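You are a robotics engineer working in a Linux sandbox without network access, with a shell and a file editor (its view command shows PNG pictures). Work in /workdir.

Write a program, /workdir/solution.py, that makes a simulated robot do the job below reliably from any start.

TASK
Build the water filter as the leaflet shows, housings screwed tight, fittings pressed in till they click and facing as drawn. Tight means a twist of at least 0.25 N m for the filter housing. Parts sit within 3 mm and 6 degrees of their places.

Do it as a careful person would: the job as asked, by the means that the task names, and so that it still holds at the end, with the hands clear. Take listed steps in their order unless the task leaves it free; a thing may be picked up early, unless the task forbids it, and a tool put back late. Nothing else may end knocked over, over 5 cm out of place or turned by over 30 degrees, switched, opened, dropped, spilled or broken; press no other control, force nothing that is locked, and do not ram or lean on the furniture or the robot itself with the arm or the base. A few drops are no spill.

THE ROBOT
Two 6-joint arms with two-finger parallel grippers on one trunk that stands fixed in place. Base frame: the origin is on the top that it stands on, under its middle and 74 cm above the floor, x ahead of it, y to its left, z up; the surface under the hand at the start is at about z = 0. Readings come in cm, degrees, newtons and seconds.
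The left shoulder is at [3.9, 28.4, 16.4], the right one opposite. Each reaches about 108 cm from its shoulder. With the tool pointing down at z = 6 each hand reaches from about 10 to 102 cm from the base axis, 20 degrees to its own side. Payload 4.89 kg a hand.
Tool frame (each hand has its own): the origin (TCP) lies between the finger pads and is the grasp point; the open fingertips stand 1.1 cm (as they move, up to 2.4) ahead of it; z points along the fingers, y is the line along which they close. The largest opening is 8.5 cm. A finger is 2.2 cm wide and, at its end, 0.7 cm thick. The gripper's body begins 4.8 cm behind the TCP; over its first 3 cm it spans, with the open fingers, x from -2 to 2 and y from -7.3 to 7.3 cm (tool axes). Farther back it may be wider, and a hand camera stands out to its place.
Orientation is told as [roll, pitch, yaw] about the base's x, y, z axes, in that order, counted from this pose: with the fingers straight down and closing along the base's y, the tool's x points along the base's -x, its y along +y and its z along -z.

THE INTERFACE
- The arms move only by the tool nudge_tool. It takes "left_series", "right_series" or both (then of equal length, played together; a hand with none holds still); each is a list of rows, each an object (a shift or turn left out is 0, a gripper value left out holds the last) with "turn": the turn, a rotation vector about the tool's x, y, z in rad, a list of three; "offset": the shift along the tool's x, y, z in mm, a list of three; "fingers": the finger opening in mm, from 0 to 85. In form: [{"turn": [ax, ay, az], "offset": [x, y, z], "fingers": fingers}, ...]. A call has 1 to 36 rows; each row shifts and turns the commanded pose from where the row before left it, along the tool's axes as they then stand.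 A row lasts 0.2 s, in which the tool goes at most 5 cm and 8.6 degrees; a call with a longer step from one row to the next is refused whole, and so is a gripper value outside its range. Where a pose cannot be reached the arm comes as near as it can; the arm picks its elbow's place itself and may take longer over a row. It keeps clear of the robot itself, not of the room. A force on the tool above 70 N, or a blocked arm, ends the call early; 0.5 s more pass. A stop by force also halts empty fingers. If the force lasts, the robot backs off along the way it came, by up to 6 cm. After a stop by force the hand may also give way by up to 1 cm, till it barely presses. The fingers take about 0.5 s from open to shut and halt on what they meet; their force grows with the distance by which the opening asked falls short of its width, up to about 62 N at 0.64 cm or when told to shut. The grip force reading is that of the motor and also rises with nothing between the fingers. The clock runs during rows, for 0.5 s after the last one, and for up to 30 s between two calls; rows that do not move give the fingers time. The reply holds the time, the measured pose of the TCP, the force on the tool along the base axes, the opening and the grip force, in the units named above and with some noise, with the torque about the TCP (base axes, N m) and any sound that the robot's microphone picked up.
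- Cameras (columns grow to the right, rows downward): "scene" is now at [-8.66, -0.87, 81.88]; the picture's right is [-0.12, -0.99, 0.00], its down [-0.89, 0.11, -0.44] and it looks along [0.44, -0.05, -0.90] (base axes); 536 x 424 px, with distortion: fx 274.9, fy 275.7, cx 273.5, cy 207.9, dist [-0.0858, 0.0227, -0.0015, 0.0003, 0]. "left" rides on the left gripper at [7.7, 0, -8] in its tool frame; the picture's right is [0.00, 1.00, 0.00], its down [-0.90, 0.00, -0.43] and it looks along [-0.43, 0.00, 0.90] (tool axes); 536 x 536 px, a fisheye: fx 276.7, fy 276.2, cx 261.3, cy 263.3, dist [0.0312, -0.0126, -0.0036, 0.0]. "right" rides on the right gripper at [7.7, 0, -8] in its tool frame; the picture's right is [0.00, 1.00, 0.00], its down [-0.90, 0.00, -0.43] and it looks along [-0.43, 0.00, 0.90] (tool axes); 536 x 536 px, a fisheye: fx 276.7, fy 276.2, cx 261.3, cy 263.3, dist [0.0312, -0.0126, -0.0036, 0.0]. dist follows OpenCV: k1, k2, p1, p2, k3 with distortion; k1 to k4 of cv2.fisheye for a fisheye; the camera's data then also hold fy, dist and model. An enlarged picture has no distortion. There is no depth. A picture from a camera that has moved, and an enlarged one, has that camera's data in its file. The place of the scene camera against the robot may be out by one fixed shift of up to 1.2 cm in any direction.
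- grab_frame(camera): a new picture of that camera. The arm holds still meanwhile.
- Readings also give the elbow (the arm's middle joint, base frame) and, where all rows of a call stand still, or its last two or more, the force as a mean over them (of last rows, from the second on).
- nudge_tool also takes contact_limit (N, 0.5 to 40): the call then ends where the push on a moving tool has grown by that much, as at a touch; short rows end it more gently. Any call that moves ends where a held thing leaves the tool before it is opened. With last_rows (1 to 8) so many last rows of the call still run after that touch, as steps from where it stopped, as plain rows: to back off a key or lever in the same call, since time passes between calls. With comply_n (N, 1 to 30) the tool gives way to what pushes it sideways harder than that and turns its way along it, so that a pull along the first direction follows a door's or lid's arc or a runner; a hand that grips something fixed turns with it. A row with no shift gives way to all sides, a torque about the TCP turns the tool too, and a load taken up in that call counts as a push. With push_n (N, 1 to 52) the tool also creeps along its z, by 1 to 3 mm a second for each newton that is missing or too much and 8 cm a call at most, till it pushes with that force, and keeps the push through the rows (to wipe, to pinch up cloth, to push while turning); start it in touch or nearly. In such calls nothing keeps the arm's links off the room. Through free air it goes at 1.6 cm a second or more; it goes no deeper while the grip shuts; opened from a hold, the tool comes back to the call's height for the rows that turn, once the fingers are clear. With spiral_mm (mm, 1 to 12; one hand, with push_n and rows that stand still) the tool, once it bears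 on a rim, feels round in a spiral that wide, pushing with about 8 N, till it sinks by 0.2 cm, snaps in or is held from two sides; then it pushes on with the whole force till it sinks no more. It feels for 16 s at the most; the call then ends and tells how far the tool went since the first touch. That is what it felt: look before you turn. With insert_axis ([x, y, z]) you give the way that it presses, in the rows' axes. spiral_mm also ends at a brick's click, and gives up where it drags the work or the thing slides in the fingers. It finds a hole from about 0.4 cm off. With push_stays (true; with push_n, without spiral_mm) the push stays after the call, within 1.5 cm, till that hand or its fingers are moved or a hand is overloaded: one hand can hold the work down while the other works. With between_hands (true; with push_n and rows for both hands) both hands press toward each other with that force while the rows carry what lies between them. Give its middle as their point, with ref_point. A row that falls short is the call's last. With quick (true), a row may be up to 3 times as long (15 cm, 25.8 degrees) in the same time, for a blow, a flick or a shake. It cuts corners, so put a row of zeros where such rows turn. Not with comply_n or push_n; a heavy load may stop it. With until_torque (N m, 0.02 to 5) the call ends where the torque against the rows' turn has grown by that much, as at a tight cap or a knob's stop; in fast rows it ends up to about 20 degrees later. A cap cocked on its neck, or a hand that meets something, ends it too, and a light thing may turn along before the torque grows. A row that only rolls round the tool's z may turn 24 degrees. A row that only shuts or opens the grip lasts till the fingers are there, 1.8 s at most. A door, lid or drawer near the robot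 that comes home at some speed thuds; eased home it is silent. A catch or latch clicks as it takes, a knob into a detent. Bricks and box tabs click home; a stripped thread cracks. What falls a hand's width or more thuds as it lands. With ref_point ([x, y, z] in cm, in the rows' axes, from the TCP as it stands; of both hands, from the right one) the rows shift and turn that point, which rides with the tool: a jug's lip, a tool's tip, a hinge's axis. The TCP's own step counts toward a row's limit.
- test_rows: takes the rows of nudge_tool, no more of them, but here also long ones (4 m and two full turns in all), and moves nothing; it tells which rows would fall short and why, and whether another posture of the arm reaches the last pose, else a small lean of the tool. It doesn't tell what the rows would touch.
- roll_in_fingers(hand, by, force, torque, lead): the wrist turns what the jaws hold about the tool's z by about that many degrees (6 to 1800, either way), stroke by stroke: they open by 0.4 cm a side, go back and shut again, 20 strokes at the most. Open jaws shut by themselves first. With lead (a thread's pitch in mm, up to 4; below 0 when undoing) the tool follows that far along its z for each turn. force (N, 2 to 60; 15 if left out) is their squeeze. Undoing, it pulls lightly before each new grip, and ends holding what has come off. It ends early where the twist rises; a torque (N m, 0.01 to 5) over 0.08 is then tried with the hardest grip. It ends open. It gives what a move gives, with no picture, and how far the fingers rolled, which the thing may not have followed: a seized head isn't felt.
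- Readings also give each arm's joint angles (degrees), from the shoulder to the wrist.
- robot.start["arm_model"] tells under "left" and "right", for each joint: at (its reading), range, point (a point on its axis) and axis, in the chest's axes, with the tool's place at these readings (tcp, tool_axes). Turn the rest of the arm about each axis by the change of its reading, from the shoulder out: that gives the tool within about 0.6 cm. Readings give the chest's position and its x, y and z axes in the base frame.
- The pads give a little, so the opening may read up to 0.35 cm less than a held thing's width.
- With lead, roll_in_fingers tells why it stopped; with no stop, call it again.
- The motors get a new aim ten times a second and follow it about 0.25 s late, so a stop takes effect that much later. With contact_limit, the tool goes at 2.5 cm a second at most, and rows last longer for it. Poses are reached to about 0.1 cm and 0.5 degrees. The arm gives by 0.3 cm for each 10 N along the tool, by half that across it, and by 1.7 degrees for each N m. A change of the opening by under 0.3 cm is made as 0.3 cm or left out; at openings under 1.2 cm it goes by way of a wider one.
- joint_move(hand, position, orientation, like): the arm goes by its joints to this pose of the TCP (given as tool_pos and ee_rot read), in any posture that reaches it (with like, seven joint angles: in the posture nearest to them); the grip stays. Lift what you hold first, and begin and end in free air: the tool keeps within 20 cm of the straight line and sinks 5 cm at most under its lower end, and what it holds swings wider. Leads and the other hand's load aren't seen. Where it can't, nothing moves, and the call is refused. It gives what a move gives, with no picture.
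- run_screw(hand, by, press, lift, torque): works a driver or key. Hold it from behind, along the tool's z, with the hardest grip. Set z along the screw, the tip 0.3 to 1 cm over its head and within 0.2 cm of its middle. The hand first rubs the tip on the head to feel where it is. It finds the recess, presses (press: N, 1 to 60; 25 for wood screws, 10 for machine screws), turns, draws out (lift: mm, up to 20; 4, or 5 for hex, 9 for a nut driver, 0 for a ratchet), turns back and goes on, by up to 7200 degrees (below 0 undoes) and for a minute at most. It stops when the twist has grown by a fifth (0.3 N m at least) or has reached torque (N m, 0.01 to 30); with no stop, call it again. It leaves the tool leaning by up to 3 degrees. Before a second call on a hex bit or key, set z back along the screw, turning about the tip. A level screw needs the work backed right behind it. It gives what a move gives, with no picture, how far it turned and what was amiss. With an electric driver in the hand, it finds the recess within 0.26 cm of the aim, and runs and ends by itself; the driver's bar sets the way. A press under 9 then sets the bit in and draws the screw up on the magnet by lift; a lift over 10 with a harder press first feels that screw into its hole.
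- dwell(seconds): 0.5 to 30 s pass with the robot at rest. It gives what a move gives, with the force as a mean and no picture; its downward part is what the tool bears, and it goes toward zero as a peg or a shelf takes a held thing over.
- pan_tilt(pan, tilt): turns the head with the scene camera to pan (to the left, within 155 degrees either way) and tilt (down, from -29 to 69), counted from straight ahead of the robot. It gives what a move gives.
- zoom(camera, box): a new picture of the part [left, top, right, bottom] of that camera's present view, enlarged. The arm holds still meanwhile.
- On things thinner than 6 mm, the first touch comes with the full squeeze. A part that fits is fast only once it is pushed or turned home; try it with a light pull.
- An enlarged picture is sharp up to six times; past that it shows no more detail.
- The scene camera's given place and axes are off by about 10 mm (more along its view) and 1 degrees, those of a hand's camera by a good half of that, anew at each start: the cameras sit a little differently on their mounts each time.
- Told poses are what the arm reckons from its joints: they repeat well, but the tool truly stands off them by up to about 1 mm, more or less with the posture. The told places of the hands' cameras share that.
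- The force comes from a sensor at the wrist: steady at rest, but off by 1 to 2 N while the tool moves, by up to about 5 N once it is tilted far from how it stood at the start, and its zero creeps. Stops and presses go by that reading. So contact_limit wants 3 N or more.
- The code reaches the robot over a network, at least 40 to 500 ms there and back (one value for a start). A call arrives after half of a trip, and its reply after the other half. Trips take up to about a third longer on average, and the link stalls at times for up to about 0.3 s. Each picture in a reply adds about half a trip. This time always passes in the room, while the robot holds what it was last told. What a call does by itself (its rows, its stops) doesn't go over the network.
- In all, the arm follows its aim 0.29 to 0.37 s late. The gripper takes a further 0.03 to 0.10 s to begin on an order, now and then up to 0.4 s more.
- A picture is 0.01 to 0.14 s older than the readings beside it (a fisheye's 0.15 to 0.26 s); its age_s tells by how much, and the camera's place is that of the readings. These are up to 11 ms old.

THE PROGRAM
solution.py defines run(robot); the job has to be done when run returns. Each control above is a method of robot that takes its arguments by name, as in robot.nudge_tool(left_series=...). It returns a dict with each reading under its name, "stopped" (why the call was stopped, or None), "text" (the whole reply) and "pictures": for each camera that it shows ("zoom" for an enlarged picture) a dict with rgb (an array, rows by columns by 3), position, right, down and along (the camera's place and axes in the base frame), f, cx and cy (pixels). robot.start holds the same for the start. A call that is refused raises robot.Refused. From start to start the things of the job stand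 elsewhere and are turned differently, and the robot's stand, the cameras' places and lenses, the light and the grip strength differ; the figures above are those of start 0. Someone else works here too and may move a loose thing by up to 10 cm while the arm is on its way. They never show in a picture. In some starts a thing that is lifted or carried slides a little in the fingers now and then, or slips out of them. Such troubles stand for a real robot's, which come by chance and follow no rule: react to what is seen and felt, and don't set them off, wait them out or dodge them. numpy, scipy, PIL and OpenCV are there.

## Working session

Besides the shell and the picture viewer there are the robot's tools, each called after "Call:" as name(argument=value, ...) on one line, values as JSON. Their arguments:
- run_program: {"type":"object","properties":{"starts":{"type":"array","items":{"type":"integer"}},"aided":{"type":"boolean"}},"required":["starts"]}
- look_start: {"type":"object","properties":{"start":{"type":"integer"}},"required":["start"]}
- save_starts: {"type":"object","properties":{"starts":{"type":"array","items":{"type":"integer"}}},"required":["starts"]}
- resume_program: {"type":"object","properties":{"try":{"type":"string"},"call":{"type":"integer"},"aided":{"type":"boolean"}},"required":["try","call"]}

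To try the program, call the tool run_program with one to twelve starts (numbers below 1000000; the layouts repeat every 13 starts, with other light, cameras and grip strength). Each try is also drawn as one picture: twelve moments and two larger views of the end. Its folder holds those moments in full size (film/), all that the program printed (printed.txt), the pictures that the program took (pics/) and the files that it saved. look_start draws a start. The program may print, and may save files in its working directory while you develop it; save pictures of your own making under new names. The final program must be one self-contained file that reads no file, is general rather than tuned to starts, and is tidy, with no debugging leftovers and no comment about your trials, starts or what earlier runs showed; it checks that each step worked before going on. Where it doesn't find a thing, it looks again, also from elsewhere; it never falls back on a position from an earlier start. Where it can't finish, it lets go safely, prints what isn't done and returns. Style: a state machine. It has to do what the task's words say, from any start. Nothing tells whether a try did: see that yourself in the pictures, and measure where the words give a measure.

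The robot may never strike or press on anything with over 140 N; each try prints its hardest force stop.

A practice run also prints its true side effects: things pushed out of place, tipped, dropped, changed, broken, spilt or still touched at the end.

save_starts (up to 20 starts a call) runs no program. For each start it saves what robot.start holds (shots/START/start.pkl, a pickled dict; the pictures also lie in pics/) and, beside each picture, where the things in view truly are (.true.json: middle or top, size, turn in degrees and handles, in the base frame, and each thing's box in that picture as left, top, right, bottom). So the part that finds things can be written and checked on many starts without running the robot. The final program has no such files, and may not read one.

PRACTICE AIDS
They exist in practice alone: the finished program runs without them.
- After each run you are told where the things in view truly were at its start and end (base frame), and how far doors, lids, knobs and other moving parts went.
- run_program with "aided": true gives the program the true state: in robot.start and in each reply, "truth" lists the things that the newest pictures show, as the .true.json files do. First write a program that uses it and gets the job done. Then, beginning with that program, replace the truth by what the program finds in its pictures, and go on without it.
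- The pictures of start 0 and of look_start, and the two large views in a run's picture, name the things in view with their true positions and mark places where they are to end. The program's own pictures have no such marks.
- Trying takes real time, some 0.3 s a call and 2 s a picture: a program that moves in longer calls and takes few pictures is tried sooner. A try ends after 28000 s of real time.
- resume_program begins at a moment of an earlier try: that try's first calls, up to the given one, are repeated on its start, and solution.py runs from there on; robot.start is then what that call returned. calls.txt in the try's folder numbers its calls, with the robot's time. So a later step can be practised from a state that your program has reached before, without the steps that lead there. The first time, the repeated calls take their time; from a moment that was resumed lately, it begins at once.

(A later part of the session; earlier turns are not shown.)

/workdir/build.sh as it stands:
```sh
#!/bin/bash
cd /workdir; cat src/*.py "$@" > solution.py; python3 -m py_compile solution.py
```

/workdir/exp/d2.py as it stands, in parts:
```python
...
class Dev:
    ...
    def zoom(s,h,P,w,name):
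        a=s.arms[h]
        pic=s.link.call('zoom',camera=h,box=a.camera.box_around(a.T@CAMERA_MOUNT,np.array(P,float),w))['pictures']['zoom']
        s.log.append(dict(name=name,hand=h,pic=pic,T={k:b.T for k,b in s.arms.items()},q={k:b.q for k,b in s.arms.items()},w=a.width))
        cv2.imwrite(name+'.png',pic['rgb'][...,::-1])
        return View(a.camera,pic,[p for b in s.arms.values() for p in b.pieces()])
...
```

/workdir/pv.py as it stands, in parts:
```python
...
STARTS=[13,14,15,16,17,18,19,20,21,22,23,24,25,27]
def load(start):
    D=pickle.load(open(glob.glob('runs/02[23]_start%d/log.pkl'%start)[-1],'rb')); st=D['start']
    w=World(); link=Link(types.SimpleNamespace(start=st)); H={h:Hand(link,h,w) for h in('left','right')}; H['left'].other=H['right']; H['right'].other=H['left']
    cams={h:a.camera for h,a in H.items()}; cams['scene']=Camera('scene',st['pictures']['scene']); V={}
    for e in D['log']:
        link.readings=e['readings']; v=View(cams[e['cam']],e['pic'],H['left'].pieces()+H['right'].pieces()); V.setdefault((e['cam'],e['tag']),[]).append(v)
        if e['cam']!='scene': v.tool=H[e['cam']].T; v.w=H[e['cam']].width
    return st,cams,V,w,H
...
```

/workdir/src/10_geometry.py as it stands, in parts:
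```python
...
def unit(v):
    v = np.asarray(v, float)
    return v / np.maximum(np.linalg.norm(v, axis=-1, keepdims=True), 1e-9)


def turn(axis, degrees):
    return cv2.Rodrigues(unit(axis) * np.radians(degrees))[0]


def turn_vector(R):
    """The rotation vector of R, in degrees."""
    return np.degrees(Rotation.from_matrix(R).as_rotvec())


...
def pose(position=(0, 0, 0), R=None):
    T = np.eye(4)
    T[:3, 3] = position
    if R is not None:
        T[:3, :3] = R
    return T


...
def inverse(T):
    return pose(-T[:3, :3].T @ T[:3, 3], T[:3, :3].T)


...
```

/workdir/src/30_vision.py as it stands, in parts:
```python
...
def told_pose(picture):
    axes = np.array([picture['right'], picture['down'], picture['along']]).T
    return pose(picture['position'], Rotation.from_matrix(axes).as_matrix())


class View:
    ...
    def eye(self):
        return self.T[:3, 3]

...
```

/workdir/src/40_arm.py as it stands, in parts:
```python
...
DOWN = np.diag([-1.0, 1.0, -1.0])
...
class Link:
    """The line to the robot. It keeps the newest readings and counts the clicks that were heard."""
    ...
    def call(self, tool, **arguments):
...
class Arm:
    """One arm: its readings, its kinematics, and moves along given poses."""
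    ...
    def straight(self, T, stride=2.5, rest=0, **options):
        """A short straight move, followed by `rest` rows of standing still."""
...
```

View /workdir/v/a.png

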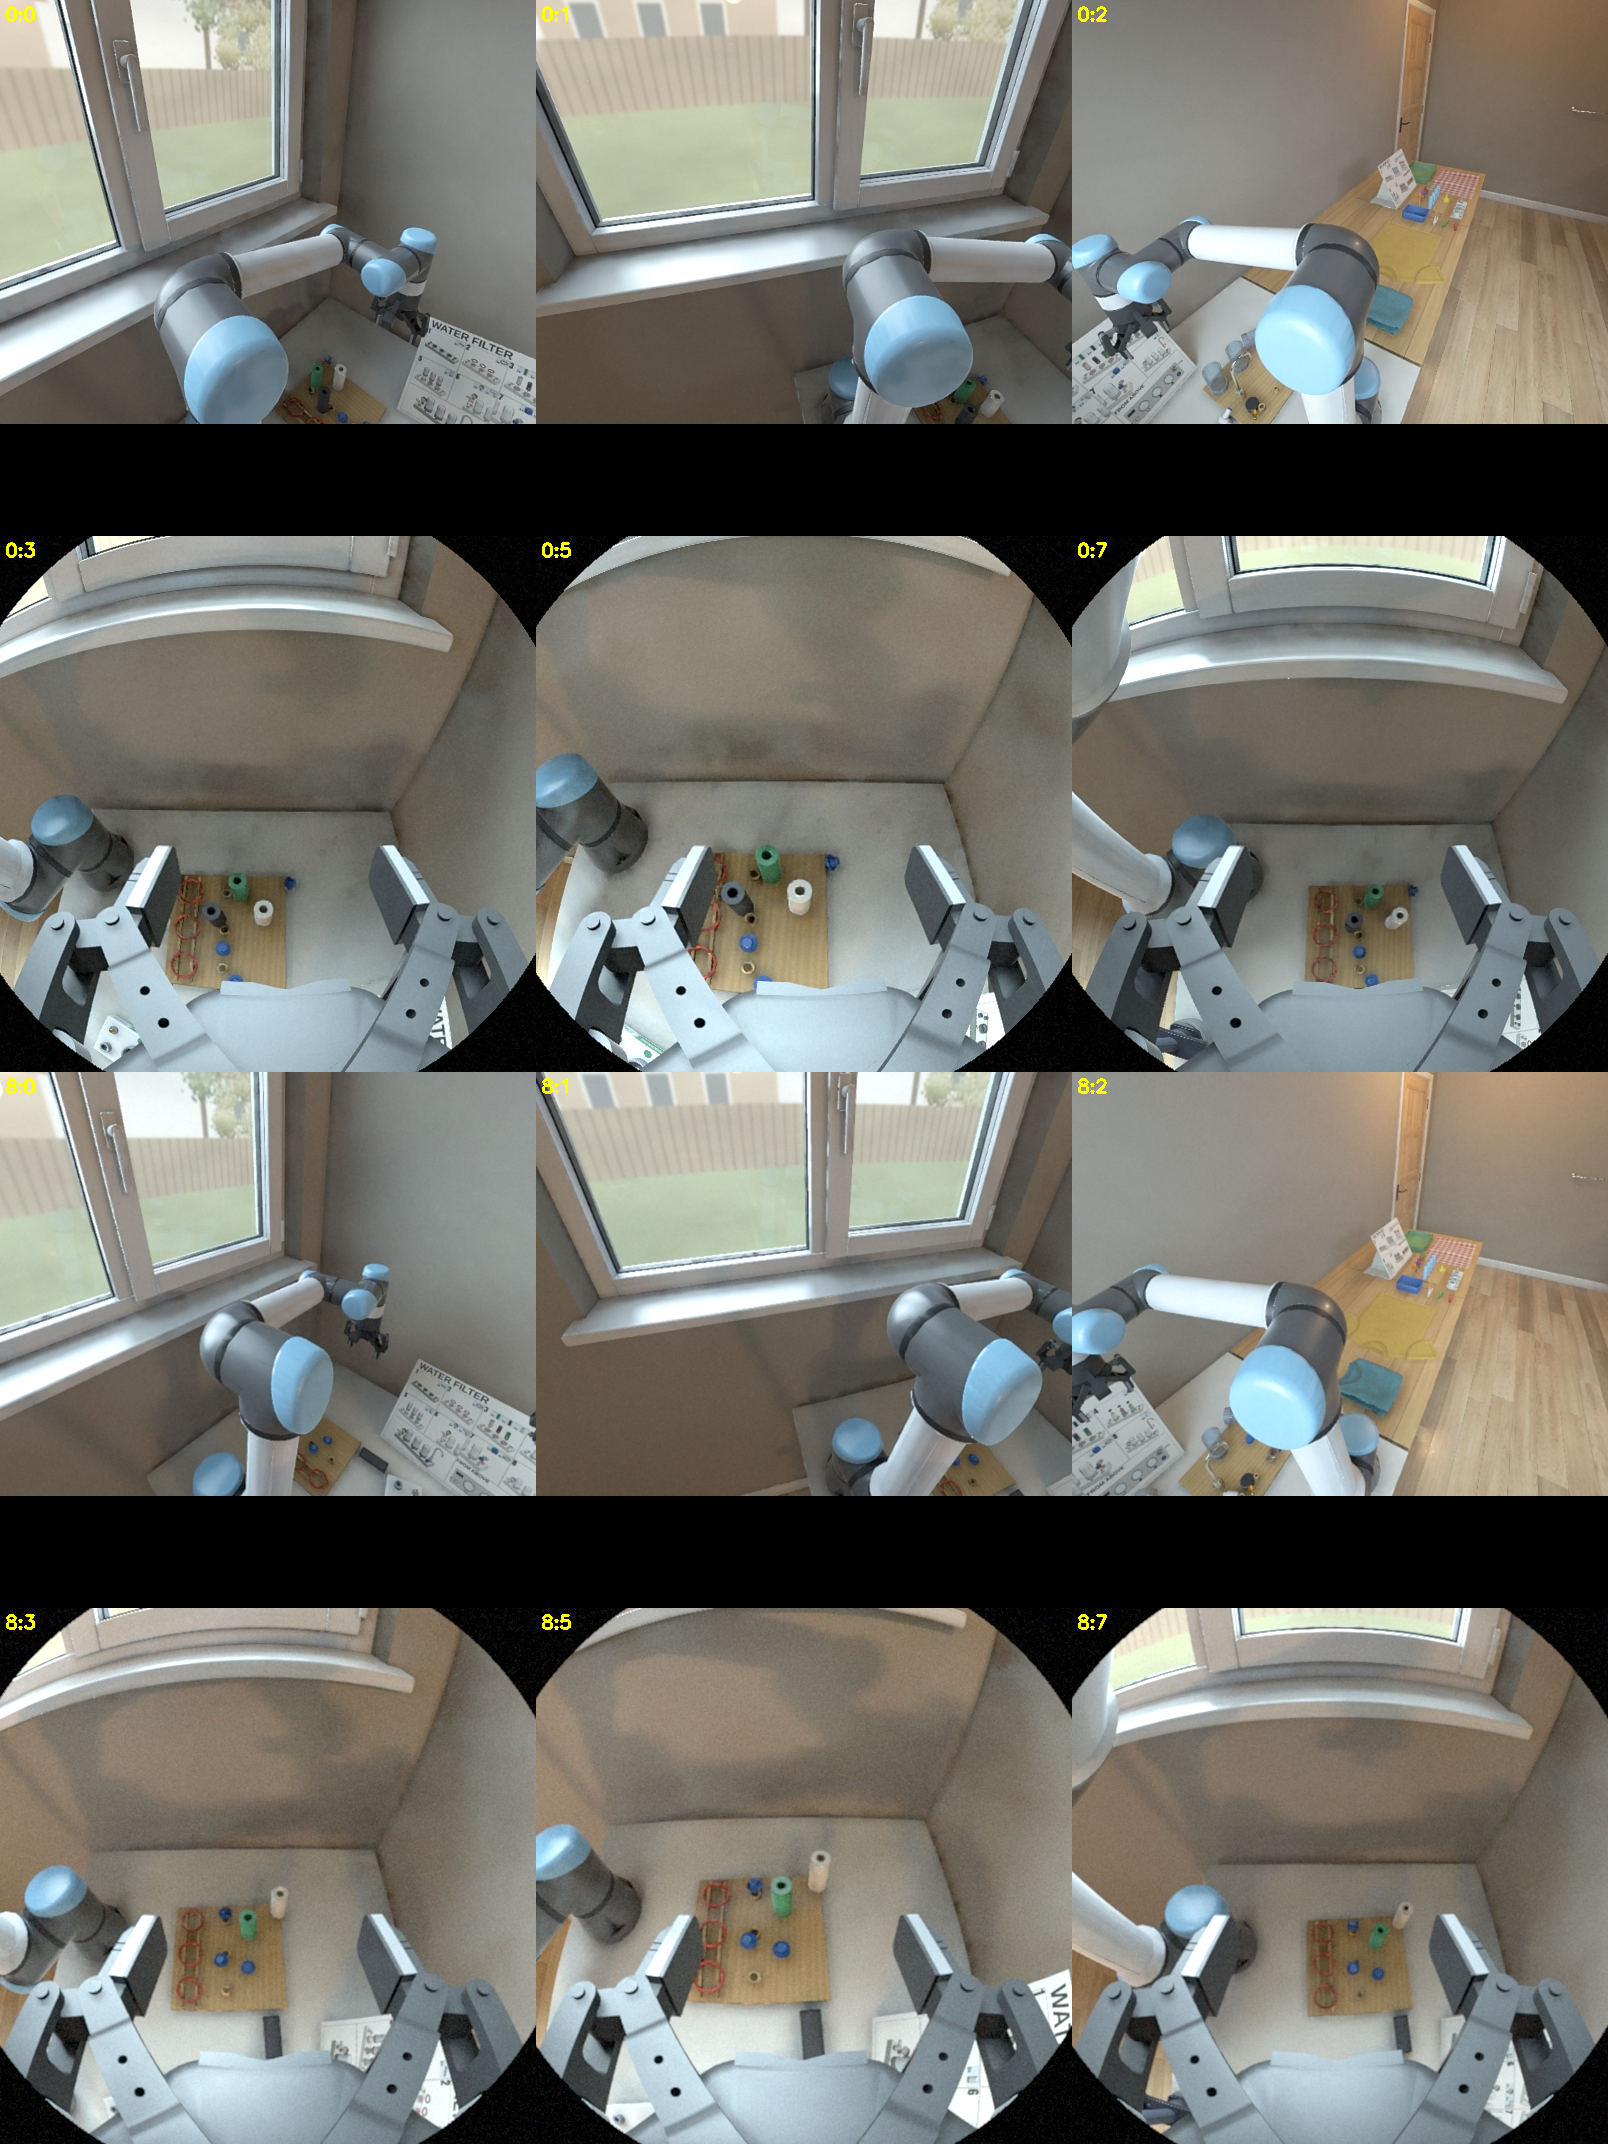

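```bash
cd /workdir && cat > t18.py <<'E'
from ov import *
def tri(P,px):
    A=np.zeros((3,3)); b=np.zeros(3)
    for L,u in zip(P,px):
        T=told_pose(L); n=cv2.fisheye.undistortPoints(np.array([[u]],float),np.array([[L['f'],0,L['cx']],[0,L['fy'],L['cy']],[0,0,1.]]),np.array(L['dist'][:4],float))[0,0]
        d=T[:3,:3]@unit(np.r_[n,1]); M=np.eye(3)-np.outer(d,d); A+=M; b+=M@T[:3,3]
    return np.linalg.solve(A,b)
for s,pts in ((0,[[(450,115),(472,38),(492,164)],[(390,276),(408,247),(418,287)]]),(8,[[(412,83),(428,19),(457,130)],[(377,243),(388,212),(404,255)]])):
    P=pickle.load(open('runs/025_start%d/log.pkl'%s,'rb')); P=[P[k] for k in(3,5,7)]
    for px in pts: print(s,tri(P,px))
    print(tri(P[::2],[(454,100),(496,152)]) if s==0 else '')
from pv import *
for s in STARTS:
    R=pickle.load(open('cache/cal%d.pkl'%s,'rb')); print(s%13,R['boardleft'][:2,3],R['boardright'][:2,3],R['baseleft'][:2,3],R['leaflet'][:2,3])
E
python3 t18.py
```

```text
0 [71.224 54.821 46.777]
0 [79.263 57.525  0.458]
[72.012 55.885 48.863]
8 [70.064 65.47  46.939]
8 [79.126 70.492 -1.463]

0 [37.22  28.491] [ 36.986 -35.492] [28.574 -2.989] [53.996 -6.522]
1 [37.051 28.519] [ 35.929 -34.24 ] [31.821 -1.012] [ 56.591 -10.899]
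2 [38.149 27.786] [ 37.072 -35.53 ] [27.977 -1.323] [55.562 -3.016]
3 [37.286 26.931] [ 37.726 -33.917] [25.439 -2.153] [ 54.64  -11.705]
4 [37.039 28.4  ] [ 36.878 -35.385] [25.601 -7.562] [56.086  6.56 ]
5 [37.641 27.332] [ 37.878 -35.284] [32.246 -5.723] [54.992  3.362]
6 [33.123 28.94 ] [ 31.877 -35.461] [25.215 -6.218] [51.746  3.433]
7 [36.991 28.294] [ 37.08 -35.74] [25.732 -0.163] [56.218  4.242]
8 [38.134 38.198] [ 36.335 -24.943] [31.384  5.376] [55.993  2.54 ]
9 [36.988 28.567] [ 37.    -35.562] [26.21  -2.601] [54.969 -1.6  ]
10 [37.149 25.391] [ 40.073 -39.116] [32.053 -1.536] [56.994 -6.116]
11 [32.038 33.473] [ 31.991 -30.616] [23.847 -3.05 ] [50.474  6.577]
12 [37.018 38.394] [ 37.261 -27.205] [29.229  5.866] [56.431 11.073]
1 [36.997 28.447] [ 35.602 -34.256] [31.751 -1.099] [ 56.965 -10.991]
```

```bash
cd /workdir && grep -A14 "\] pick" runs/024_start0/detail.txt | grep -v "first_move\|zoom\|measure" | cut -c1-200 | sed -n 14,75p
```

```text
--
[11] pick #100 t234 real378 gasket at the white dot
   #101 nudge l n1  f23.200000000000003 -> [30.6, 28.47, 16.79] [-28.0, -7.1, -4.1] w2.28 g0 F[-0.3, -1.2, 0.4] M[0.11, -0.02, 0.11]  
   #103 nudge l n2  f -> [29.8, 22.92, 11.54] [-12.3, -3.6, -6.4] w2.28 g0 F[-0.2, -0.1, 0.3] M[-0.01, -0.01, 0.05]  
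   #104 nudge l n3 {'contact_limit': 12} f -> [29.25, 18.52, 7.37] [-0.1, -0.4, 0.1] w2.28 g0 F[-0.3, 0.6, 0.3] M[-0.11, -0.04, 0.01]  
      fit in pick moved [-0.04  0.06  0.  ] [ 0. -0.  0.] agree 0.80 vis 0.78 0.80 | true [29.2, 20.8, 2.1] t0 y-90.0 err [ 0.02  0.13 -0.05]
   #106 nudge l n2  f -> [29.22, 18.63, 7.4] [-0.1, 0.1, 0.1] w2.28 g0 F[-0.3, -0.1, 0.1] M[-0.01, -0.03, 0.01]  
   #107 nudge l n2  f -> [29.22, 18.62, 7.4] [0.4, 0.1, -0.4] w2.28 g0 F[0.0, -0.1, 0.2] M[-0.01, 0.0, 0.0]  
   #108 nudge l n2  f -> [29.2, 18.55, 7.27] [-0.1, 0.1, 0.1] w2.28 g0 F[-0.5, 0.1, 0.4] M[-0.03, -0.07, 0.0]  
   #109 nudge l n7 {'contact_limit': 6} f -> [29.25, 18.54, 4.3] [-0.1, 0.1, 0.1] w2.28 g0 F[-0.6, -0.3, 0.6] M[0.04, -0.08, 0.01]  
   #110 nudge l n1  f0.0 -> [29.26, 18.54, 4.31] [-0.1, 0.1, 0.1] w0.63 g61 F[-0.8, -0.3, 0.3] M[0.05, -0.1, 0.01]  
   #111 nudge l n5  f -> [29.25, 18.53, 7.49] [-0.1, 0.1, 0.1] w0.63 g61 F[-0.9, -0.4, -0.4] M[0.07, -0.12, 0.01]  
--
[21] pick #156 t317 real463 gasket at the black dot
   #157 nudge l n1  f23.200000000000003 -> [25.5, 28.58, 18.21] [0.0, -22.0, 0.0] w2.28 g0 F[-0.1, -0.4, -0.1] M[0.06, -0.06, -0.01]  
   #159 nudge l n2  f -> [27.18, 29.67, 13.41] [-0.2, -12.4, 1.1] w2.28 g0 F[-0.6, -0.8, 0.6] M[0.11, -0.1, 0.01]  
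   #160 nudge l n3 {'contact_limit': 12} f -> [29.34, 31.0, 7.36] [-0.1, -0.1, 0.1] w2.28 g0 F[-0.6, -0.1, 0.5] M[0.0, -0.1, 0.01]  
      fit in pick moved [-0.04  0.04  0.  ] [-0. -0. -0.] agree 0.80 vis 0.77 0.80 | true [29.2, 28.6, 2.1] t0 y-90.0 err [ 0.06  0.13 -0.05]
   #162 nudge l n2  f -> [29.22, 31.05, 7.38] [-0.1, -0.1, 0.2] w2.28 g0 F[-0.6, -0.4, 0.4] M[0.05, -0.1, 0.01]  
   #163 nudge l n2  f -> [29.34, 31.11, 7.36] [-0.1, -0.1, -0.3] w2.28 g0 F[-0.6, 0.0, 0.2] M[-0.02, -0.09, 0.02]  
   #164 nudge l n2  f -> [29.23, 31.02, 7.36] [0.4, -0.2, 0.2] w2.28 g0 F[-0.1, -0.1, 0.1] M[0.0, -0.02, 0.0]  
   #165 nudge l n7 {'contact_limit': 6} f -> [29.17, 31.02, 4.4] [0.4, -0.1, 0.2] w2.28 g0 F[-0.3, 0.0, 0.3] M[0.0, -0.04, 0.0]  
   #166 nudge l n1  f0.0 -> [29.17, 31.02, 4.41] [0.4, -0.1, 0.2] w0.63 g61 F[-0.1, 0.0, 0.4] M[0.01, -0.02, 0.0]  
   #167 nudge l n5  f -> [29.24, 31.04, 7.61] [0.0, 0.3, 0.2] w0.63 g61 F[-0.4, -0.2, -0.2] M[0.03, -0.06, 0.0]  
--
[31] pick #212 t398 real542 gasket at the green dot
   #213 nudge l n1  f23.200000000000003 -> [30.6, 28.68, 16.74] [28.1, -7.4, 4.2] w2.28 g0 F[-0.4, 0.7, -0.1] M[-0.02, -0.1, -0.13]  
   #215 nudge l n3  f -> [30.45, 33.11, 12.51] [15.9, 0.8, -11.5] w2.28 g0 F[-0.6, 0.0, 0.4] M[0.01, -0.12, -0.06]  
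   #216 nudge l n5 {'contact_limit': 12} f -> [30.34, 38.36, 7.41] [0.3, 0.1, -29.7] w2.28 g0 F[-0.5, -0.3, 0.6] M[0.04, -0.08, 0.02]  
      fit in pick moved [-0.    0.04  0.  ] [-0. -0. -0.] agree 0.78 vis 0.78 0.78 | true [29.2, 36.2, 2.1] t0 y-90.0 err [ 0.09  0.14 -0.05]
   #218 nudge l n2  f -> [30.45, 38.34, 7.41] [-0.1, -0.1, -30.3] w2.28 g0 F[-0.7, -0.1, 0.4] M[0.0, -0.13, 0.01]  
   #219 nudge l n2  f -> [30.43, 38.36, 7.31] [-0.1, -0.1, -30.2] w2.28 g0 F[-0.6, -0.1, 0.2] M[0.01, -0.11, 0.01]  
   #220 nudge l n2  f -> [30.45, 38.36, 7.31] [-0.3, 0.4, -29.7] w2.28 g0 F[-0.5, 0.1, 0.2] M[-0.02, -0.08, 0.01]  
   #221 nudge l n7 {'contact_limit': 6} f -> [30.48, 38.35, 4.38] [-0.3, 0.4, -29.7] w2.28 g0 F[-0.5, 0.0, 0.5] M[0.0, -0.08, 0.02]  
   #222 nudge l n1  f0.0 -> [30.48, 38.35, 4.38] [-0.3, 0.4, -29.7] w0.69 g61 F[-0.6, 0.0, 0.5] M[0.01, -0.1, 0.02]  
   #223 nudge l n5  f -> [30.45, 38.34, 7.59] [-0.2, 0.3, -29.7] w0.69 g61 F[-0.6, -0.1, -0.7] M[0.0, -0.1, 0.0]  
--
[44] pick #276 t494 real633 white cartridge at the white dot
   #277 nudge l n1  f49.0 -> [40.43, 32.13, 21.37] [8.5, -20.8, -44.6] w4.88 g0 F[-0.2, -0.9, 0.2] M[0.11, -0.03, 0.05]  
   #279 nudge l n1  f -> [41.87, 31.95, 18.38] [6.2, -13.5, -47.1] w4.88 g0 F[-0.8, -0.3, 0.3] M[0.03, -0.11, 0.04]  
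   #280 nudge l n4 {'contact_limit': 12} f -> [44.58, 31.51, 12.6] [0.1, -0.4, -50.6] w4.88 g0 F[-0.4, -0.1, 0.2] M[0.0, -0.05, 0.01]  
      fit in pick moved [-0.02  0.03  0.  ] [ 0.   0.1 -0. ] agree 0.80 vis 0.86 0.80 | true [44.5, 31.4, 5.3] t0 y170.0 err [ 0.06  0.1  -0.05]
   #282 nudge l n2  f -> [44.59, 31.5, 12.61] [0.2, 0.3, -50.1] w4.88 g0 F[-0.7, -0.1, 0.4] M[0.0, -0.09, 0.03]  
   #283 nudge l n2  f -> [44.61, 31.5, 12.71] [-0.2, -0.1, -50.6] w4.88 g0 F[-0.6, -0.2, 0.1] M[0.02, -0.09, 0.01]  
   #284 nudge l n2  f -> [44.5, 31.49, 12.61] [0.2, 0.3, -50.1] w4.88 g0 F[-0.6, 0.1, 0.2] M[-0.02, -0.09, -0.01]  
   #285 nudge l n7 {'contact_limit': 6} f -> [44.53, 31.49, 9.37] [0.1, 0.3, -50.1] w4.88 g0 F[-0.6, 0.0, 0.4] M[-0.02, -0.07, 0.03]  
   #286 nudge l n1  f27.5 -> [44.52, 31.48, 9.39] [0.1, 0.3, -50.1] w3.37 g48 F[-0.5, -0.4, 0.0] M[0.03, -0.06, 0.03]  
   #287 nudge l n5  f -> [44.52, 31.46, 12.53] [0.2, 0.3, -50.1] w3.37 g47 F[-0.3, -0.3, -0.5] M[0.03, -0.06, 0.02]  
--
[52] pick #314 t552 real689 black cartridge at the black dot
   #315 nudge l n1  f49.0 -> [31.5, 30.92, 21.46] [-0.2, -22.3, -0.3] w4.95 g0 F[-0.3, -0.4, 0.4] M[0.05, -0.06, 0.01]  
   #317 nudge l n1  f -> [32.8, 30.89, 18.45] [-0.1, -14.7, -0.5] w4.95 g0 F[-0.9, -0.3, 0.3] M[0.03, -0.13, 0.0]  
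   #318 nudge l n4 {'contact_limit': 12} f -> [35.34, 30.93, 12.57] [0.1, 0.0, 0.7] w4.95 g0 F[-0.9, -0.6, 0.4] M[0.06, -0.14, 0.01]  
      fit in pick moved [-0.05  0.02  0.  ] [-0.1  0.  -0. ] agree 0.76 vis 0.86 0.76 | true [35.3, 30.8, 5.3] t0 y-177.0 err [-0.02  0.12 -0.05]
   #320 nudge l n2  f -> [35.31, 30.94, 12.68] [0.1, -0.1, 0.2] w4.95 g0 F[-0.9, -0.3, 0.3] M[0.04, -0.13, 0.02]  
   #321 nudge l n2  f -> [35.31, 30.91, 12.68] [-0.3, 0.5, 0.2] w4.95 g0 F[-0.8, -0.3, 0.3] M[0.03, -0.14, 0.02]  
   #322 nudge l n2  f -> [35.2, 30.91, 12.69] [0.1, -0.1, 0.7] w4.95 g0 F[-0.6, 0.3, 0.0] M[-0.05, -0.1, 0.01]  
   #323 nudge l n7 {'contact_limit': 6} f -> [35.24, 30.92, 9.39] [0.1, 0.0, 0.7] w4.95 g0 F[-0.6, -0.3, 0.8] M[0.02, -0.1, 0.01]  
   #324 nudge l n1  f27.5 -> [35.24, 30.92, 9.41] [0.1, -0.1, 0.7] w3.27 g36 F[-0.5, -0.1, 0.7] M[0.0, -0.09, 0.0]  
   #325 nudge l n5  f -> [35.17, 30.89, 12.58] [0.1, -0.1, 0.7] w3.27 g36 F[-0.3, -0.3, -0.9] M[0.03, -0.06, 0.01]  
```

```bash
cd /workdir && cat > exp/e17.py <<'E'
def run(robot):
    link=Link(robot); a=Arm(link,'right'); f=open('log.txt','w'); np.set_printoptions(suppress=True,precision=2,linewidth=200)
    a.straight(pose((42,-25,36),turn(Z,30)@turn(X,15)@DOWN),4,rest=2)
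    def test(name,rows,n,**k):
        out=[]
        for _ in range(n):
            A=a.T; link.call('nudge_tool',right_series=[{'offset':list(r[:3]),'turn':np.radians(r[3:]).tolist()} for r in rows]+[{}],**k); D=inverse(A)@a.T
            out.append(np.r_[10*D[:3,3],turn_vector(D[:3,:3])])
        f.write('%s %s\n%s\n'%(name,k,np.array(out).T)); f.flush()
    test('zero',[(0,0,0,0,0,0)],4)
    test('x.3 z.3',[(.3,0,.3,0,0,0)],10)
    test('x1.4 y-1',[(1.4,-1,0,0,0,0)],10)
    test('10 rows x-.3 y.7 z1',[(-.3,.7,1,0,0,0)]*10,4)
    test('7 rows z-4.3',[(0,0,-4.3,0,0,0)]*7,2)
    test('7 rows z4.3',[(0,0,4.3,0,0,0)]*7,3,contact_limit=6)
    test('rx.2 rz.7',[(0,0,0,.2,0,.7)],10)
    test('ry.5 rz-1',[(0,0,0,0,.5,-1)],6)
    test('10 rows rx-.2 ry-.3',[(0,0,0,-.2,-.3,0)]*10,2)
    test('there and back',[(5.3,0,0,0,0,0),(-5,0,0,0,0,0)],8)
    test('ref',[(0,0,0,0,.5,0)],6,ref_point=[0,0,3])
    test('x.3 comply',[(.3,0,0,0,0,0)],6,comply_n=20)
E
./build.sh exp/e17.py
```

```text
(no output)
```

Call:
run_program(starts=[0], aided=true)

```text
start 0: the program ran to its end; ended at 116 s after 72 calls; force stops 0; side effects: none; picture: runs/026_start0/film.png
truly, at the start (base frame, cm): water filter base middle [28.4, -3.1, 2.5], turned 160.0 degrees; red gasket middle [29.2, 36.3, 2.1], turned -90.0 degrees; white filter cartridge middle [44.5, 31.3, 5.3], turned 170.0 degrees; blue cartridge plug middle [50.1, 38.8, 1.4], turned 22.0 degrees; red gasket middle [29.2, 28.5, 2.1], turned -90.0 degrees; black filter cartridge middle [35.3, 30.7, 5.3], turned -177.0 degrees; blue cartridge plug middle [36.7, 24.6, 2.2], turned -139.0 degrees; red gasket middle [29.2, 20.7, 2.1], turned -90.0 degrees; green filter cartridge middle [39.7, 36.6,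 5.3], turned 101.0 degrees; blue cartridge plug middle [39.3, 18.1, 2.2], turned -30.0 degrees; spout collar middle [29.2, -43.0, 2.3], turned -90.0 degrees; filter housing middle [44.8, -27.1, 6.0], turned -90.0 degrees; filter housing middle [44.8, -35.5, 6.0], turned -90.0 degrees; filter housing middle [46.2, -45.3, 3.7], turned 91.0 degrees; inlet elbow middle [35.5, -22.5, 1.4], turned 94.0 degrees; pressure gauge middle [31.1, -27.9, 1.9], turned 57.0 degrees
truly, at the end (base frame, cm): water filter base middle [28.4, -3.1, 2.5], turned 160.0 degrees; red gasket middle [29.2, 36.3, 2.1], turned -90.0 degrees; white filter cartridge middle [44.5, 31.3, 5.3], turned 170.0 degrees; blue cartridge plug middle [50.1, 38.8, 1.4], turned 22.0 degrees; red gasket middle [29.2, 28.5, 2.1], turned -90.0 degrees; black filter cartridge middle [35.3, 30.7, 5.3], turned -177.0 degrees; blue cartridge plug middle [36.7, 24.6, 2.2], turned -139.0 degrees; red gasket middle [29.2, 20.7, 2.1], turned -90.0 degrees; green filter cartridge middle [39.7, 36.6, 5.3], turned 101.0 degrees; blue cartridge plug middle [39.3, 18.1, 2.2], turned -30.0 degrees; spout collar middle [29.2, -43.0, 2.3], turned -90.0 degrees; filter housing middle [44.8, -27.1, 6.0], turned -90.0 degrees; filter housing middle [44.8, -35.5, 6.0], turned -90.0 degrees; filter housing middle [46.2, -45.3, 3.7], turned 91.0 degrees; inlet elbow middle [35.5, -22.5, 1.4], turned 94.0 degrees; pressure gauge middle [31.1, -27.9, 1.9], turned 57.0 degrees
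```

```bash
cd /workdir && cat runs/026_start0/log.txt
```

```text
zero {}
[[-0.05  0.    0.    0.  ]
 [ 0.08  0.    0.    0.  ]
 [ 0.02  0.    0.    0.  ]
 [ 0.    0.    0.    0.  ]
 [ 0.    0.    0.    0.  ]
 [ 0.    0.    0.    0.  ]]
x.3 z.3 {}
[[ 0.    0.    1.39  0.    0.    0.75  0.    0.    0.    0.86]
 [ 0.    0.   -0.24  0.    0.    0.05  0.    0.    0.    0.42]
 [ 0.    0.    0.87  0.    0.    1.04  0.    0.    0.    1.25]
 [ 0.    0.    0.    0.    0.    0.    0.    0.    0.    0.  ]
 [ 0.    0.    0.    0.    0.    0.    0.    0.    0.    0.  ]
 [ 0.    0.    0.    0.    0.    0.    0.    0.    0.    0.  ]]
x1.4 y-1 {}
[[ 1.34  1.24  1.38  1.9   0.57  2.    1.41  1.13  1.61  1.03]
 [-1.51 -0.54 -1.4  -1.27 -0.52 -1.33 -0.42 -1.92 -0.1  -1.57]
 [-0.3  -0.14 -0.16  0.49 -0.35  0.06 -0.22  0.32  0.38 -0.31]
 [ 0.    0.    0.    0.    0.    0.    0.    0.    0.    0.  ]
 [ 0.    0.    0.    0.    0.    0.    0.    0.    0.    0.  ]
 [ 0.    0.    0.    0.    0.    0.    0.    0.    0.    0.  ]]
10 rows x-.3 y.7 z1 {}
[[-2.41 -3.64 -2.79 -2.58]
 [ 6.72  7.67  6.71  7.14]
 [ 9.31 10.19 10.35  9.63]
 [ 0.    0.    0.    0.  ]
 [ 0.    0.    0.    0.  ]
 [ 0.    0.    0.    0.  ]]
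7 rows z-4.3 {}
[[  0.11  -0.6 ]
 [  0.14  -0.18]
 [-30.15 -29.61]
 [  0.     0.  ]
 [  0.     0.  ]
 [  0.     0.  ]]
7 rows z4.3 {'contact_limit': 6}
[[ 0.92 -0.19  0.29]
 [-0.05  0.62  0.07]
 [29.86 30.25 29.79]
 [ 0.    0.    0.  ]
 [ 0.    0.    0.  ]
 [ 0.    0.    0.  ]]
rx.2 rz.7 {}
[[ 0.05 -0.14 -0.   -0.05  0.09  0.05 -0.99  0.09 -0.04  0.09]
 [-0.08  0.06 -0.05  0.09  0.04 -0.09 -0.24  0.02  0.09  0.02]
 [-0.02 -0.09  0.19  0.02  0.01 -0.02 -0.08  0.11  0.02  0.11]
 [ 0.    0.1  -0.01  0.39 -0.01  0.38  0.39 -0.01  0.37 -0.01]
 [-0.13  0.55 -0.13  0.04 -0.12 -0.05  0.17 -0.12 -0.03 -0.11]
 [ 0.48  0.66  0.48  1.04  0.48  1.02  0.56  0.49  1.02  0.49]]
ry.5 rz-1 {}
[[-0.09  0.15 -0.01 -0.09 -0.05  0.26]
 [-0.04  0.21 -0.04 -0.06  0.09  0.14]
 [-0.01 -0.15  0.19  0.08  0.02  0.04]
 [ 0.03  0.23  0.04 -0.25  0.05 -0.13]
 [ 0.25  0.88  0.22  0.73  0.23  0.61]
 [-1.07 -0.72 -0.97 -0.96 -0.97 -1.29]]
10 rows rx-.2 ry-.3 {}
[[-0.22  0.52]
 [-0.77  0.23]
 [-0.3   0.27]
 [-1.92 -1.88]
 [-2.72 -3.13]
 [ 0.14  0.03]]
there and back {}
[[ 0.23 -0.12  0.29  0.69  0.64 -0.14  0.84 -0.19]
 [-0.02  0.16 -0.19  0.09  0.02  0.07 -0.01  0.18]
 [ 0.09 -0.68  0.35  0.52  0.29 -0.08 -0.35 -0.15]
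 [ 0.    0.    0.    0.1  -0.1   0.    0.    0.  ]
 [ 0.    0.    0.    0.   -0.    0.    0.    0.  ]
 [ 0.    0.    0.   -0.    0.    0.    0.    0.  ]]
ref {'ref_point': [0, 0, 3]}
[[ 0.05 -0.14 -0.26 -0.22 -1.35  0.05]
 [-0.08  0.04 -0.14 -0.04  0.16 -0.08]
 [-0.03  0.02 -0.03  0.1   0.07 -0.03]
 [-0.2   0.38 -0.3   0.1   0.1   0.  ]
 [ 0.38  0.43  0.38  0.67  0.82  0.  ]
 [ 0.12 -0.39  0.12  0.21 -0.27  0.  ]]
x.3 comply {'comply_n': 20}
[[ 1.26 -0.05  0.    0.    0.    0.88]
 [-0.26  0.11 -0.03  0.    0.    0.25]
 [ 0.13 -0.07  0.1   0.    0.    0.08]
 [ 0.    0.    0.    0.    0.    0.  ]
 [ 0.    0.    0.    0.    0.    0.  ]
 [ 0.    0.    0.    0.    0.    0.  ]]
```

```bash
cd /workdir
sed -n '/^\[49\]/,$p' runs/024_start3/log.txt | cut -c1-220; sed -n '/^\[2\]/,/^\[5\]/p' runs/024_start3/log.txt | cut -c1-200; grep -A12 "pick #3[3-9]" runs/024_start3/detail.txt | cut -c1-200
cat > exp/e18.py <<'E'
def run(robot):
    f=open('log.txt','w'); print(robot.start['text'],file=f)
    for k,a in ((dict(contact_limit=6),[{'offset':[0,0,30/7]}]*7),({},[{}]*3),({},[{'fingers':0}]),({},[{'fingers':23}])):
        r=robot.nudge_tool(left_series=a,**k); print([l for l in r['text'].split('\n') if 'right' not in l and 'truth' not in l],file=f)
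        robot.zoom(camera='left',box=[133,185,400,450])
E
./build.sh exp/e18.py
```

```text
[49] choose #297 t443 real525 green cartridge at the green dot
[50] locate #297 t443 real525 green cartridge at the green dot
      detect ['green cartridge'] any=(False,)
          green cartridge 0.79 [46.28 49.02  1.71] t89.8 y26 | true [46.2, 44.9, 1.7] t90 y0.0 err [ 0.1  -0.13  0.02] 
[51] pick #306 t456 real537 green cartridge at the green dot
      first_move green cartridge n2 2.47 left w3.30 gcost0.00 lean45 open4.9 -> green cartridge at the green dot lean45 
      fit in pick moved [-0.09  0.09  0.01] [-0.   0.  -0.2] agree 0.85 vis 0.93 0.85 | true [46.2, 44.9, 1.7] t90 y0.0 err [ 0.01 -0.04  0.03]
  !!! TROUBLE the part has slipped out
[52] recover #318 t476 real553 green cartridge at the green dot
[53] seek #321 t481 real556 green cartridge at the green dot
      detect ['green cartridge'] any=(False,)
          green cartridge 0.73 [46.21 48.74  1.65] t89.0 y97 | true [46.3, 44.7, 1.6] t90 y1.0 err [-0.04 -0.2   0.13] 
      detect [] any=(True,) 
[54] seek #330 t494 real569 green cartridge at the green dot
[55] choose #330 t494 real569 green cartridge at the green dot
[56] locate #330 t494 real569 green cartridge at the green dot
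      detect ['green cartridge'] any=(False,)
          green cartridge 0.80 [46.28 48.83  1.65] t89.0 y78 | true [46.3, 44.7, 1.6] t90 y1.0 err [ 0.03 -0.12  0.12] 
[57] pick #339 t506 real581 green cartridge at the green dot
      first_move green cartridge n2 2.38 left w3.30 gcost0.00 lean44 open4.9 -> green cartridge at the green dot lean45 
      fit in pick moved [-0.06 -0.13  0.  ] [ 0.3  0.  -0. ] agree 0.90 vis 0.93 0.90 | true [46.3, 44.7, 1.6] t90 y1.0 err [-0.04 -0.26  0.12]
      measure_grip 0.83 d[0.11 0.01 0.08] r[0.1 0.  0. ] w3.29 at [46.2  48.66  4.79] t89.3 y91 | true [46.3, 44.7, 4.8] t90 y1.0 err [-0.05 -0.29  0.05] 
[58] bring #351 t526 real596 green cartridge at the green dot
      first_move green cartridge n2 1.70 left w3.30 gcost0.00 lean134 open3.3 -> green cartridge at the green dot lean45 
      measure_grip 0.85 d[0.18 0.04 0.16] r[0.1 0.2 0. ] w3.29 at [18.16 -6.95 13.09] t0.3 y109 | true [18.2, -6.9, 17.1] t180 y48.0 err [-0.06 -0.04  0.24] 
      follow_base True 0.78 [25.38 -2.19 -0.  ] t0.0 y-146 | true [25.4, -2.2] y-146.0 
[59] align #355 t550 real640 green cartridge at the green dot
      measure_grip 0.84 d[0.19 0.03 0.14] r[ 0.1  0.2 -0. ] w3.29 at [18.29 -7.01  5.49] t0.3 y109 | true [18.3, -6.9, 9.5] t180 y49.0 err [-0.02 -0.09  0.24] 
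      fit in align moved [-0.04 -0.03  0.01] [-0.   0.  -0.2] agree 0.82 vis 0.24 
[60] insert #363 t562 real653 green cartridge at the green dot
      release at [18.34 -7.01  3.47] t0.3 y109 height 0.26 
[61] inspect #366 t568 real660 green cartridge at the green dot
      follow_base True 0.86 [25.36 -2.24 -0.  ] t0.0 y-146 | true [25.4, -2.2] y-146.0 
      seen 0.67 [18.24 -6.42  3.34] t3.7 y-146 off [-0.05  0.54  0.15] | true [18.4, -6.9, 7.5] t180 y49.0 err [-0.12  0.21  0.08]
[62] pick #370 t572 real665 green cartridge at the green dot
      first_move green cartridge n2 1.01 right w3.30 gcost0.00 lean4 open4.9 -> green cartridge at the green dot lean0 
      fit in pick moved [-0.05  0.01  0.  ] [-0. -0. -0.] agree 0.60 vis 0.84 0.60 | true [18.4, -6.9, 7.5] t180 y49.0 err [-0.17  0.22  0.08]
      measure_grip 0.80 d[-0.24 -0.08  0.  ] r[ 0.3 -2.3 -0. ] w3.33 at [18.34 -6.49  6.51] t3.8 y-5 | true [18.3, -6.7, 10.6] t177 y52.0 err [-0.06 -0.05  0.15] 
[63] bring #384 t595 real686 green cartridge at the green dot
      first_move green cartridge n2 1.01 right w3.30 gcost0.00 lean6 open3.3 -> green cartridge at the green dot lean2 
      measure_grip 0.81 d[-0.23 -0.11 -0.03] r[ 0.4 -2.3 -0. ] w3.33 at [18.28 -6.96 13.31] t0.2 y-11 | true [18.4, -6.9, 17.4] t178 y47.0 err [-0.11 -0.05  0.16] 
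      follow_base True 0.75 [25.33 -2.25 -0.  ] t0.0 y-147 | true [25.4, -2.2] y-147.0 
[64] align #388 t597 real690 green cartridge at the green dot
      measure_grip 0.72 d[-0.21 -0.11 -0.04] r[ 0.5 -2.2 -0. ] w3.33 at [18.19 -6.87  5.46] t0.2 y-12 | true [18.3, -6.8, 9.5] t178 y46.0 err [-0.1  -0.06  0.21] 
      fit in align moved [-0.02  0.03  0.04] [-0.   0.   0.1] agree 0.78 vis 0.48 
[65] insert #396 t610 real704 green cartridge at the green dot
      release at [18.3  -6.92  3.44] t0.4 y-12 height 0.21 
[66] inspect #399 t616 real712 green cartridge at the green dot
      follow_base True 0.81 [25.32 -2.27 -0.  ] t0.0 y-147 | true [25.4, -2.2] y-147.0 
      seen 0.61 [18.08 -6.96  3.27] t0.6 y-147 off [-0.12 -0.04  0.07] | true [18.2, -6.9, 7.5] t180 y46.0 err [-0.07 -0.04  0.02]
[67] accept #403 t619 real716 green cartridge at the green dot
STOP
END todo 11 troubles 1 t619 real716
[2] seek #52 t85 real187 gasket at the white dot
[3] choose #52 t85 real187 gasket at the white dot
      first_move gasket n5 1.96 left w0.72 gcost0.00 lean0 open2.3 -> gasket at the white dot lean0 
      first_move gasket n4 None 
      first_move gasket n4 None 
[4] locate #52 t85 real189 gasket at the white dot
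      detect ['gasket'] any=(False,)
          gasket 0.84 [29.48 26.57  1.8 ] t0.0 y0 | true [29.4, 26.7, 2.1] t0 y-88.0 err [ 0.08 -0.13 -0.05] 
[5] pick #60 t127 real217 gasket at the white dot
[57] pick #339 t506 real581 green cartridge at the green dot
      first_move green cartridge n2 2.38 left w3.30 gcost0.00 lean44 open4.9 -> green cartridge at the green dot lean45 
   #340 nudge l n1  f49.0 -> [50.57, 32.49, 12.52] [29.8, 32.7, -30.6] w4.92 g0 F[-0.4, 0.9, 0.8] M[-0.21, -0.04, -0.05]  
   #342 nudge l n6  f -> [49.08, 34.51, 9.99] [43.0, 1.2, 7.5] w4.92 g0 F[-0.7, 0.7, 1.2] M[-0.22, -0.08, -0.08]  
   #343 nudge l n12 {'contact_limit': 12} f -> [46.43, 38.01, 5.45] [0.0, -43.9, 90.7] w4.92 g0 F[-0.3, 0.7, 0.9] M[-0.18, -0.01, -0.06]  
   #344 zoom left [168, 199, 367, 398]
      fit in pick moved [-0.06 -0.13  0.  ] [ 0.3  0.  -0. ] agree 0.90 vis 0.93 0.90 | true [46.3, 44.7, 1.6] t90 y1.0 err [-0.04 -0.26  0.12]
   #345 nudge l n2  f -> [46.3, 37.77, 5.57] [0.1, -43.9, 90.6] w4.92 g0 F[-0.1, 1.0, 1.3] M[-0.27, 0.0, -0.03]  
   #346 nudge l n2  f -> [46.31, 37.87, 5.45] [0.1, -44.4, 90.6] w4.92 g0 F[-0.1, 1.2, 1.2] M[-0.28, 0.0, -0.04]  
   #347 nudge l n2  f -> [46.41, 37.88, 5.55] [0.1, -44.4, 90.6] w4.92 g0 F[-0.1, 1.6, 1.0] M[-0.29, 0.01, -0.04]  
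   #348 nudge l n8 {'contact_limit': 6} f -> [46.32, 40.41, 2.89] [0.1, -44.4, 90.6] w4.92 g0 F[-0.4, 0.5, 1.1] M[-0.19, -0.04, -0.06]  
   #349 nudge l n1  f27.5 -> [46.32, 40.4, 2.91] [0.1, -44.4, 90.6] w3.29 g37 F[-0.4, 1.1, 2.4] M[-0.3, -0.01, -0.03]  
   #350 nudge l n5  f -> [46.31, 40.41, 6.11] [0.1, -44.3, 90.6] w3.29 g37 F[-0.5, 1.5, 0.2] M[-0.29, -0.04, -0.07]  
--
[62] pick #370 t572 real665 green cartridge at the green dot
      first_move green cartridge n2 1.01 right w3.30 gcost0.00 lean4 open4.9 -> green cartridge at the green dot lean0 
   #372 nudge l n16  f -> [47.88, 35.98, 46.18] [0.3, -0.1, 0.4] w4.00 g0 F[-0.3, -0.7, 0.3] M[0.11, -0.05, -0.02]  
   #373 nudge r n1  f49.0 -> [48.02, -35.98, 46.0] [-0.2, 0.1, 0.1] w5.03 g0 F[-0.4, 0.2, -0.1] M[-0.02, -0.06, -0.01]  
   #375 nudge r n10  f -> [22.53, -11.32, 19.4] [3.0, 0.9, -6.7] w5.03 g0 F[-0.1, -0.4, -0.1] M[0.06, -0.02, 0.0]  
   #376 nudge r n4 {'contact_limit': 12} f -> [18.35, -7.17, 14.93] [3.4, 1.0, -5.2] w5.03 g0 F[-0.3, 0.1, -0.4] M[0.0, -0.04, -0.01]  
   #377 zoom right [166, 165, 361, 360]
      fit in pick moved [-0.05  0.01  0.  ] [-0. -0. -0.] agree 0.60 vis 0.84 0.60 | true [18.4, -6.9, 7.5] t180 y49.0 err [-0.17  0.22  0.08]
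   #378 nudge r n2  f -> [18.34, -7.17, 15.03] [3.9, 1.1, -5.2] w5.03 g0 F[-0.7, -0.1, -0.2] M[0.01, -0.09, -0.02]  
   #379 nudge r n2  f -> [18.32, -7.14, 14.93] [3.5, 0.5, -5.2] w5.03 g0 F[-0.5, 0.1, -0.3] M[0.01, -0.07, -0.03]  
   #380 nudge r n2  f -> [18.33, -7.15, 14.92] [3.4, 1.0, -5.2] w5.03 g0 F[-0.6, -0.4, -0.3] M[0.07, -0.08, -0.01]  
   #381 nudge r n7 {'contact_limit': 6} f -> [18.26, -6.93, 11.68] [3.8, 1.1, -5.2] w5.03 g0 F[-0.5, 0.3, 0.2] M[-0.03, -0.07, 0.0]  
   #382 nudge r n1  f27.5 -> [18.3, -7.09, 11.7] [3.2, 1.1, -5.3] w3.37 g38 F[-0.9, -3.9, 1.1] M[-0.41, -0.11, -0.02]  
```

Call:
resume_program(try="024_start0", call=89, aided=true)

```text
start 0: the program ran to its end; ended at 226 s after 8 calls; force stops 0; side effects: none; picture: runs/027_start0/film.png
truly, at the start (base frame, cm): water filter base middle [28.4, -3.1, 2.5], turned 160.0 degrees; red gasket middle [29.2, 36.3, 2.1], turned -90.0 degrees; white filter cartridge middle [44.5, 31.3, 5.3], turned 170.0 degrees; blue cartridge plug middle [50.1, 38.8, 1.4], turned 22.0 degrees; red gasket middle [29.2, 28.5, 2.1], turned -90.0 degrees; black filter cartridge middle [35.3, 30.7, 5.3], turned -177.0 degrees; blue cartridge plug middle [36.7, 24.6, 2.2], turned -139.0 degrees; red gasket middle [29.2, 20.7, 2.1], turned -90.0 degrees; green filter cartridge middle [39.7, 36.6, 5.3], turned 101.0 degrees; blue cartridge plug middle [39.3, 18.1, 2.2], turned -30.0 degrees; spout collar middle [29.2, -43.0, 2.3], turned -90.0 degrees; filter housing middle [44.8, -27.1, 6.0], turned -90.0 degrees; filter housing middle [44.8, -35.5, 6.0], turned -90.0 degrees; filter housing middle [46.2, -45.3, 3.7], turned 91.0 degrees; inlet elbow middle [35.5, -22.5, 1.4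], turned 94.0 degrees; pressure gauge middle [31.1, -27.9, 1.9], turned 57.0 degrees
truly, at the end (base frame, cm): water filter base middle [28.4, -3.1, 2.5], turned 160.0 degrees; red gasket middle [29.3, 36.0, 2.1], turned -88.0 degrees; white filter cartridge middle [44.5, 31.3, 5.3], turned 170.0 degrees; blue cartridge plug middle [50.1, 38.8, 1.4], turned 22.0 degrees; red gasket middle [29.2, 28.5, 2.1], turned -90.0 degrees; black filter cartridge middle [35.3, 30.7, 5.3], turned -177.0 degrees; blue cartridge plug middle [36.7, 24.6, 2.2], turned -139.0 degrees; red gasket middle [29.2, 20.7, 2.1], turned -90.0 degrees; green filter cartridge middle [39.7, 36.6, 5.3], turned 100.0 degrees; blue cartridge plug middle [39.3, 18.1, 2.2], turned -30.0 degrees; spout collar middle [29.2, -43.0, 2.3], turned -90.0 degrees; filter housing middle [44.8, -27.1, 6.0], turned -90.0 degrees; filter housing middle [44.8, -35.5, 6.0], turned -90.0 degrees; filter housing middle [46.2, -45.3, 3.7], turned 91.0 degrees; inlet elbow middle [35.5, -22.5, 1.4], turned 94.0 degrees; pressure gauge middle [31.1, -27.9, 1.9], turned 57.0 degrees
```

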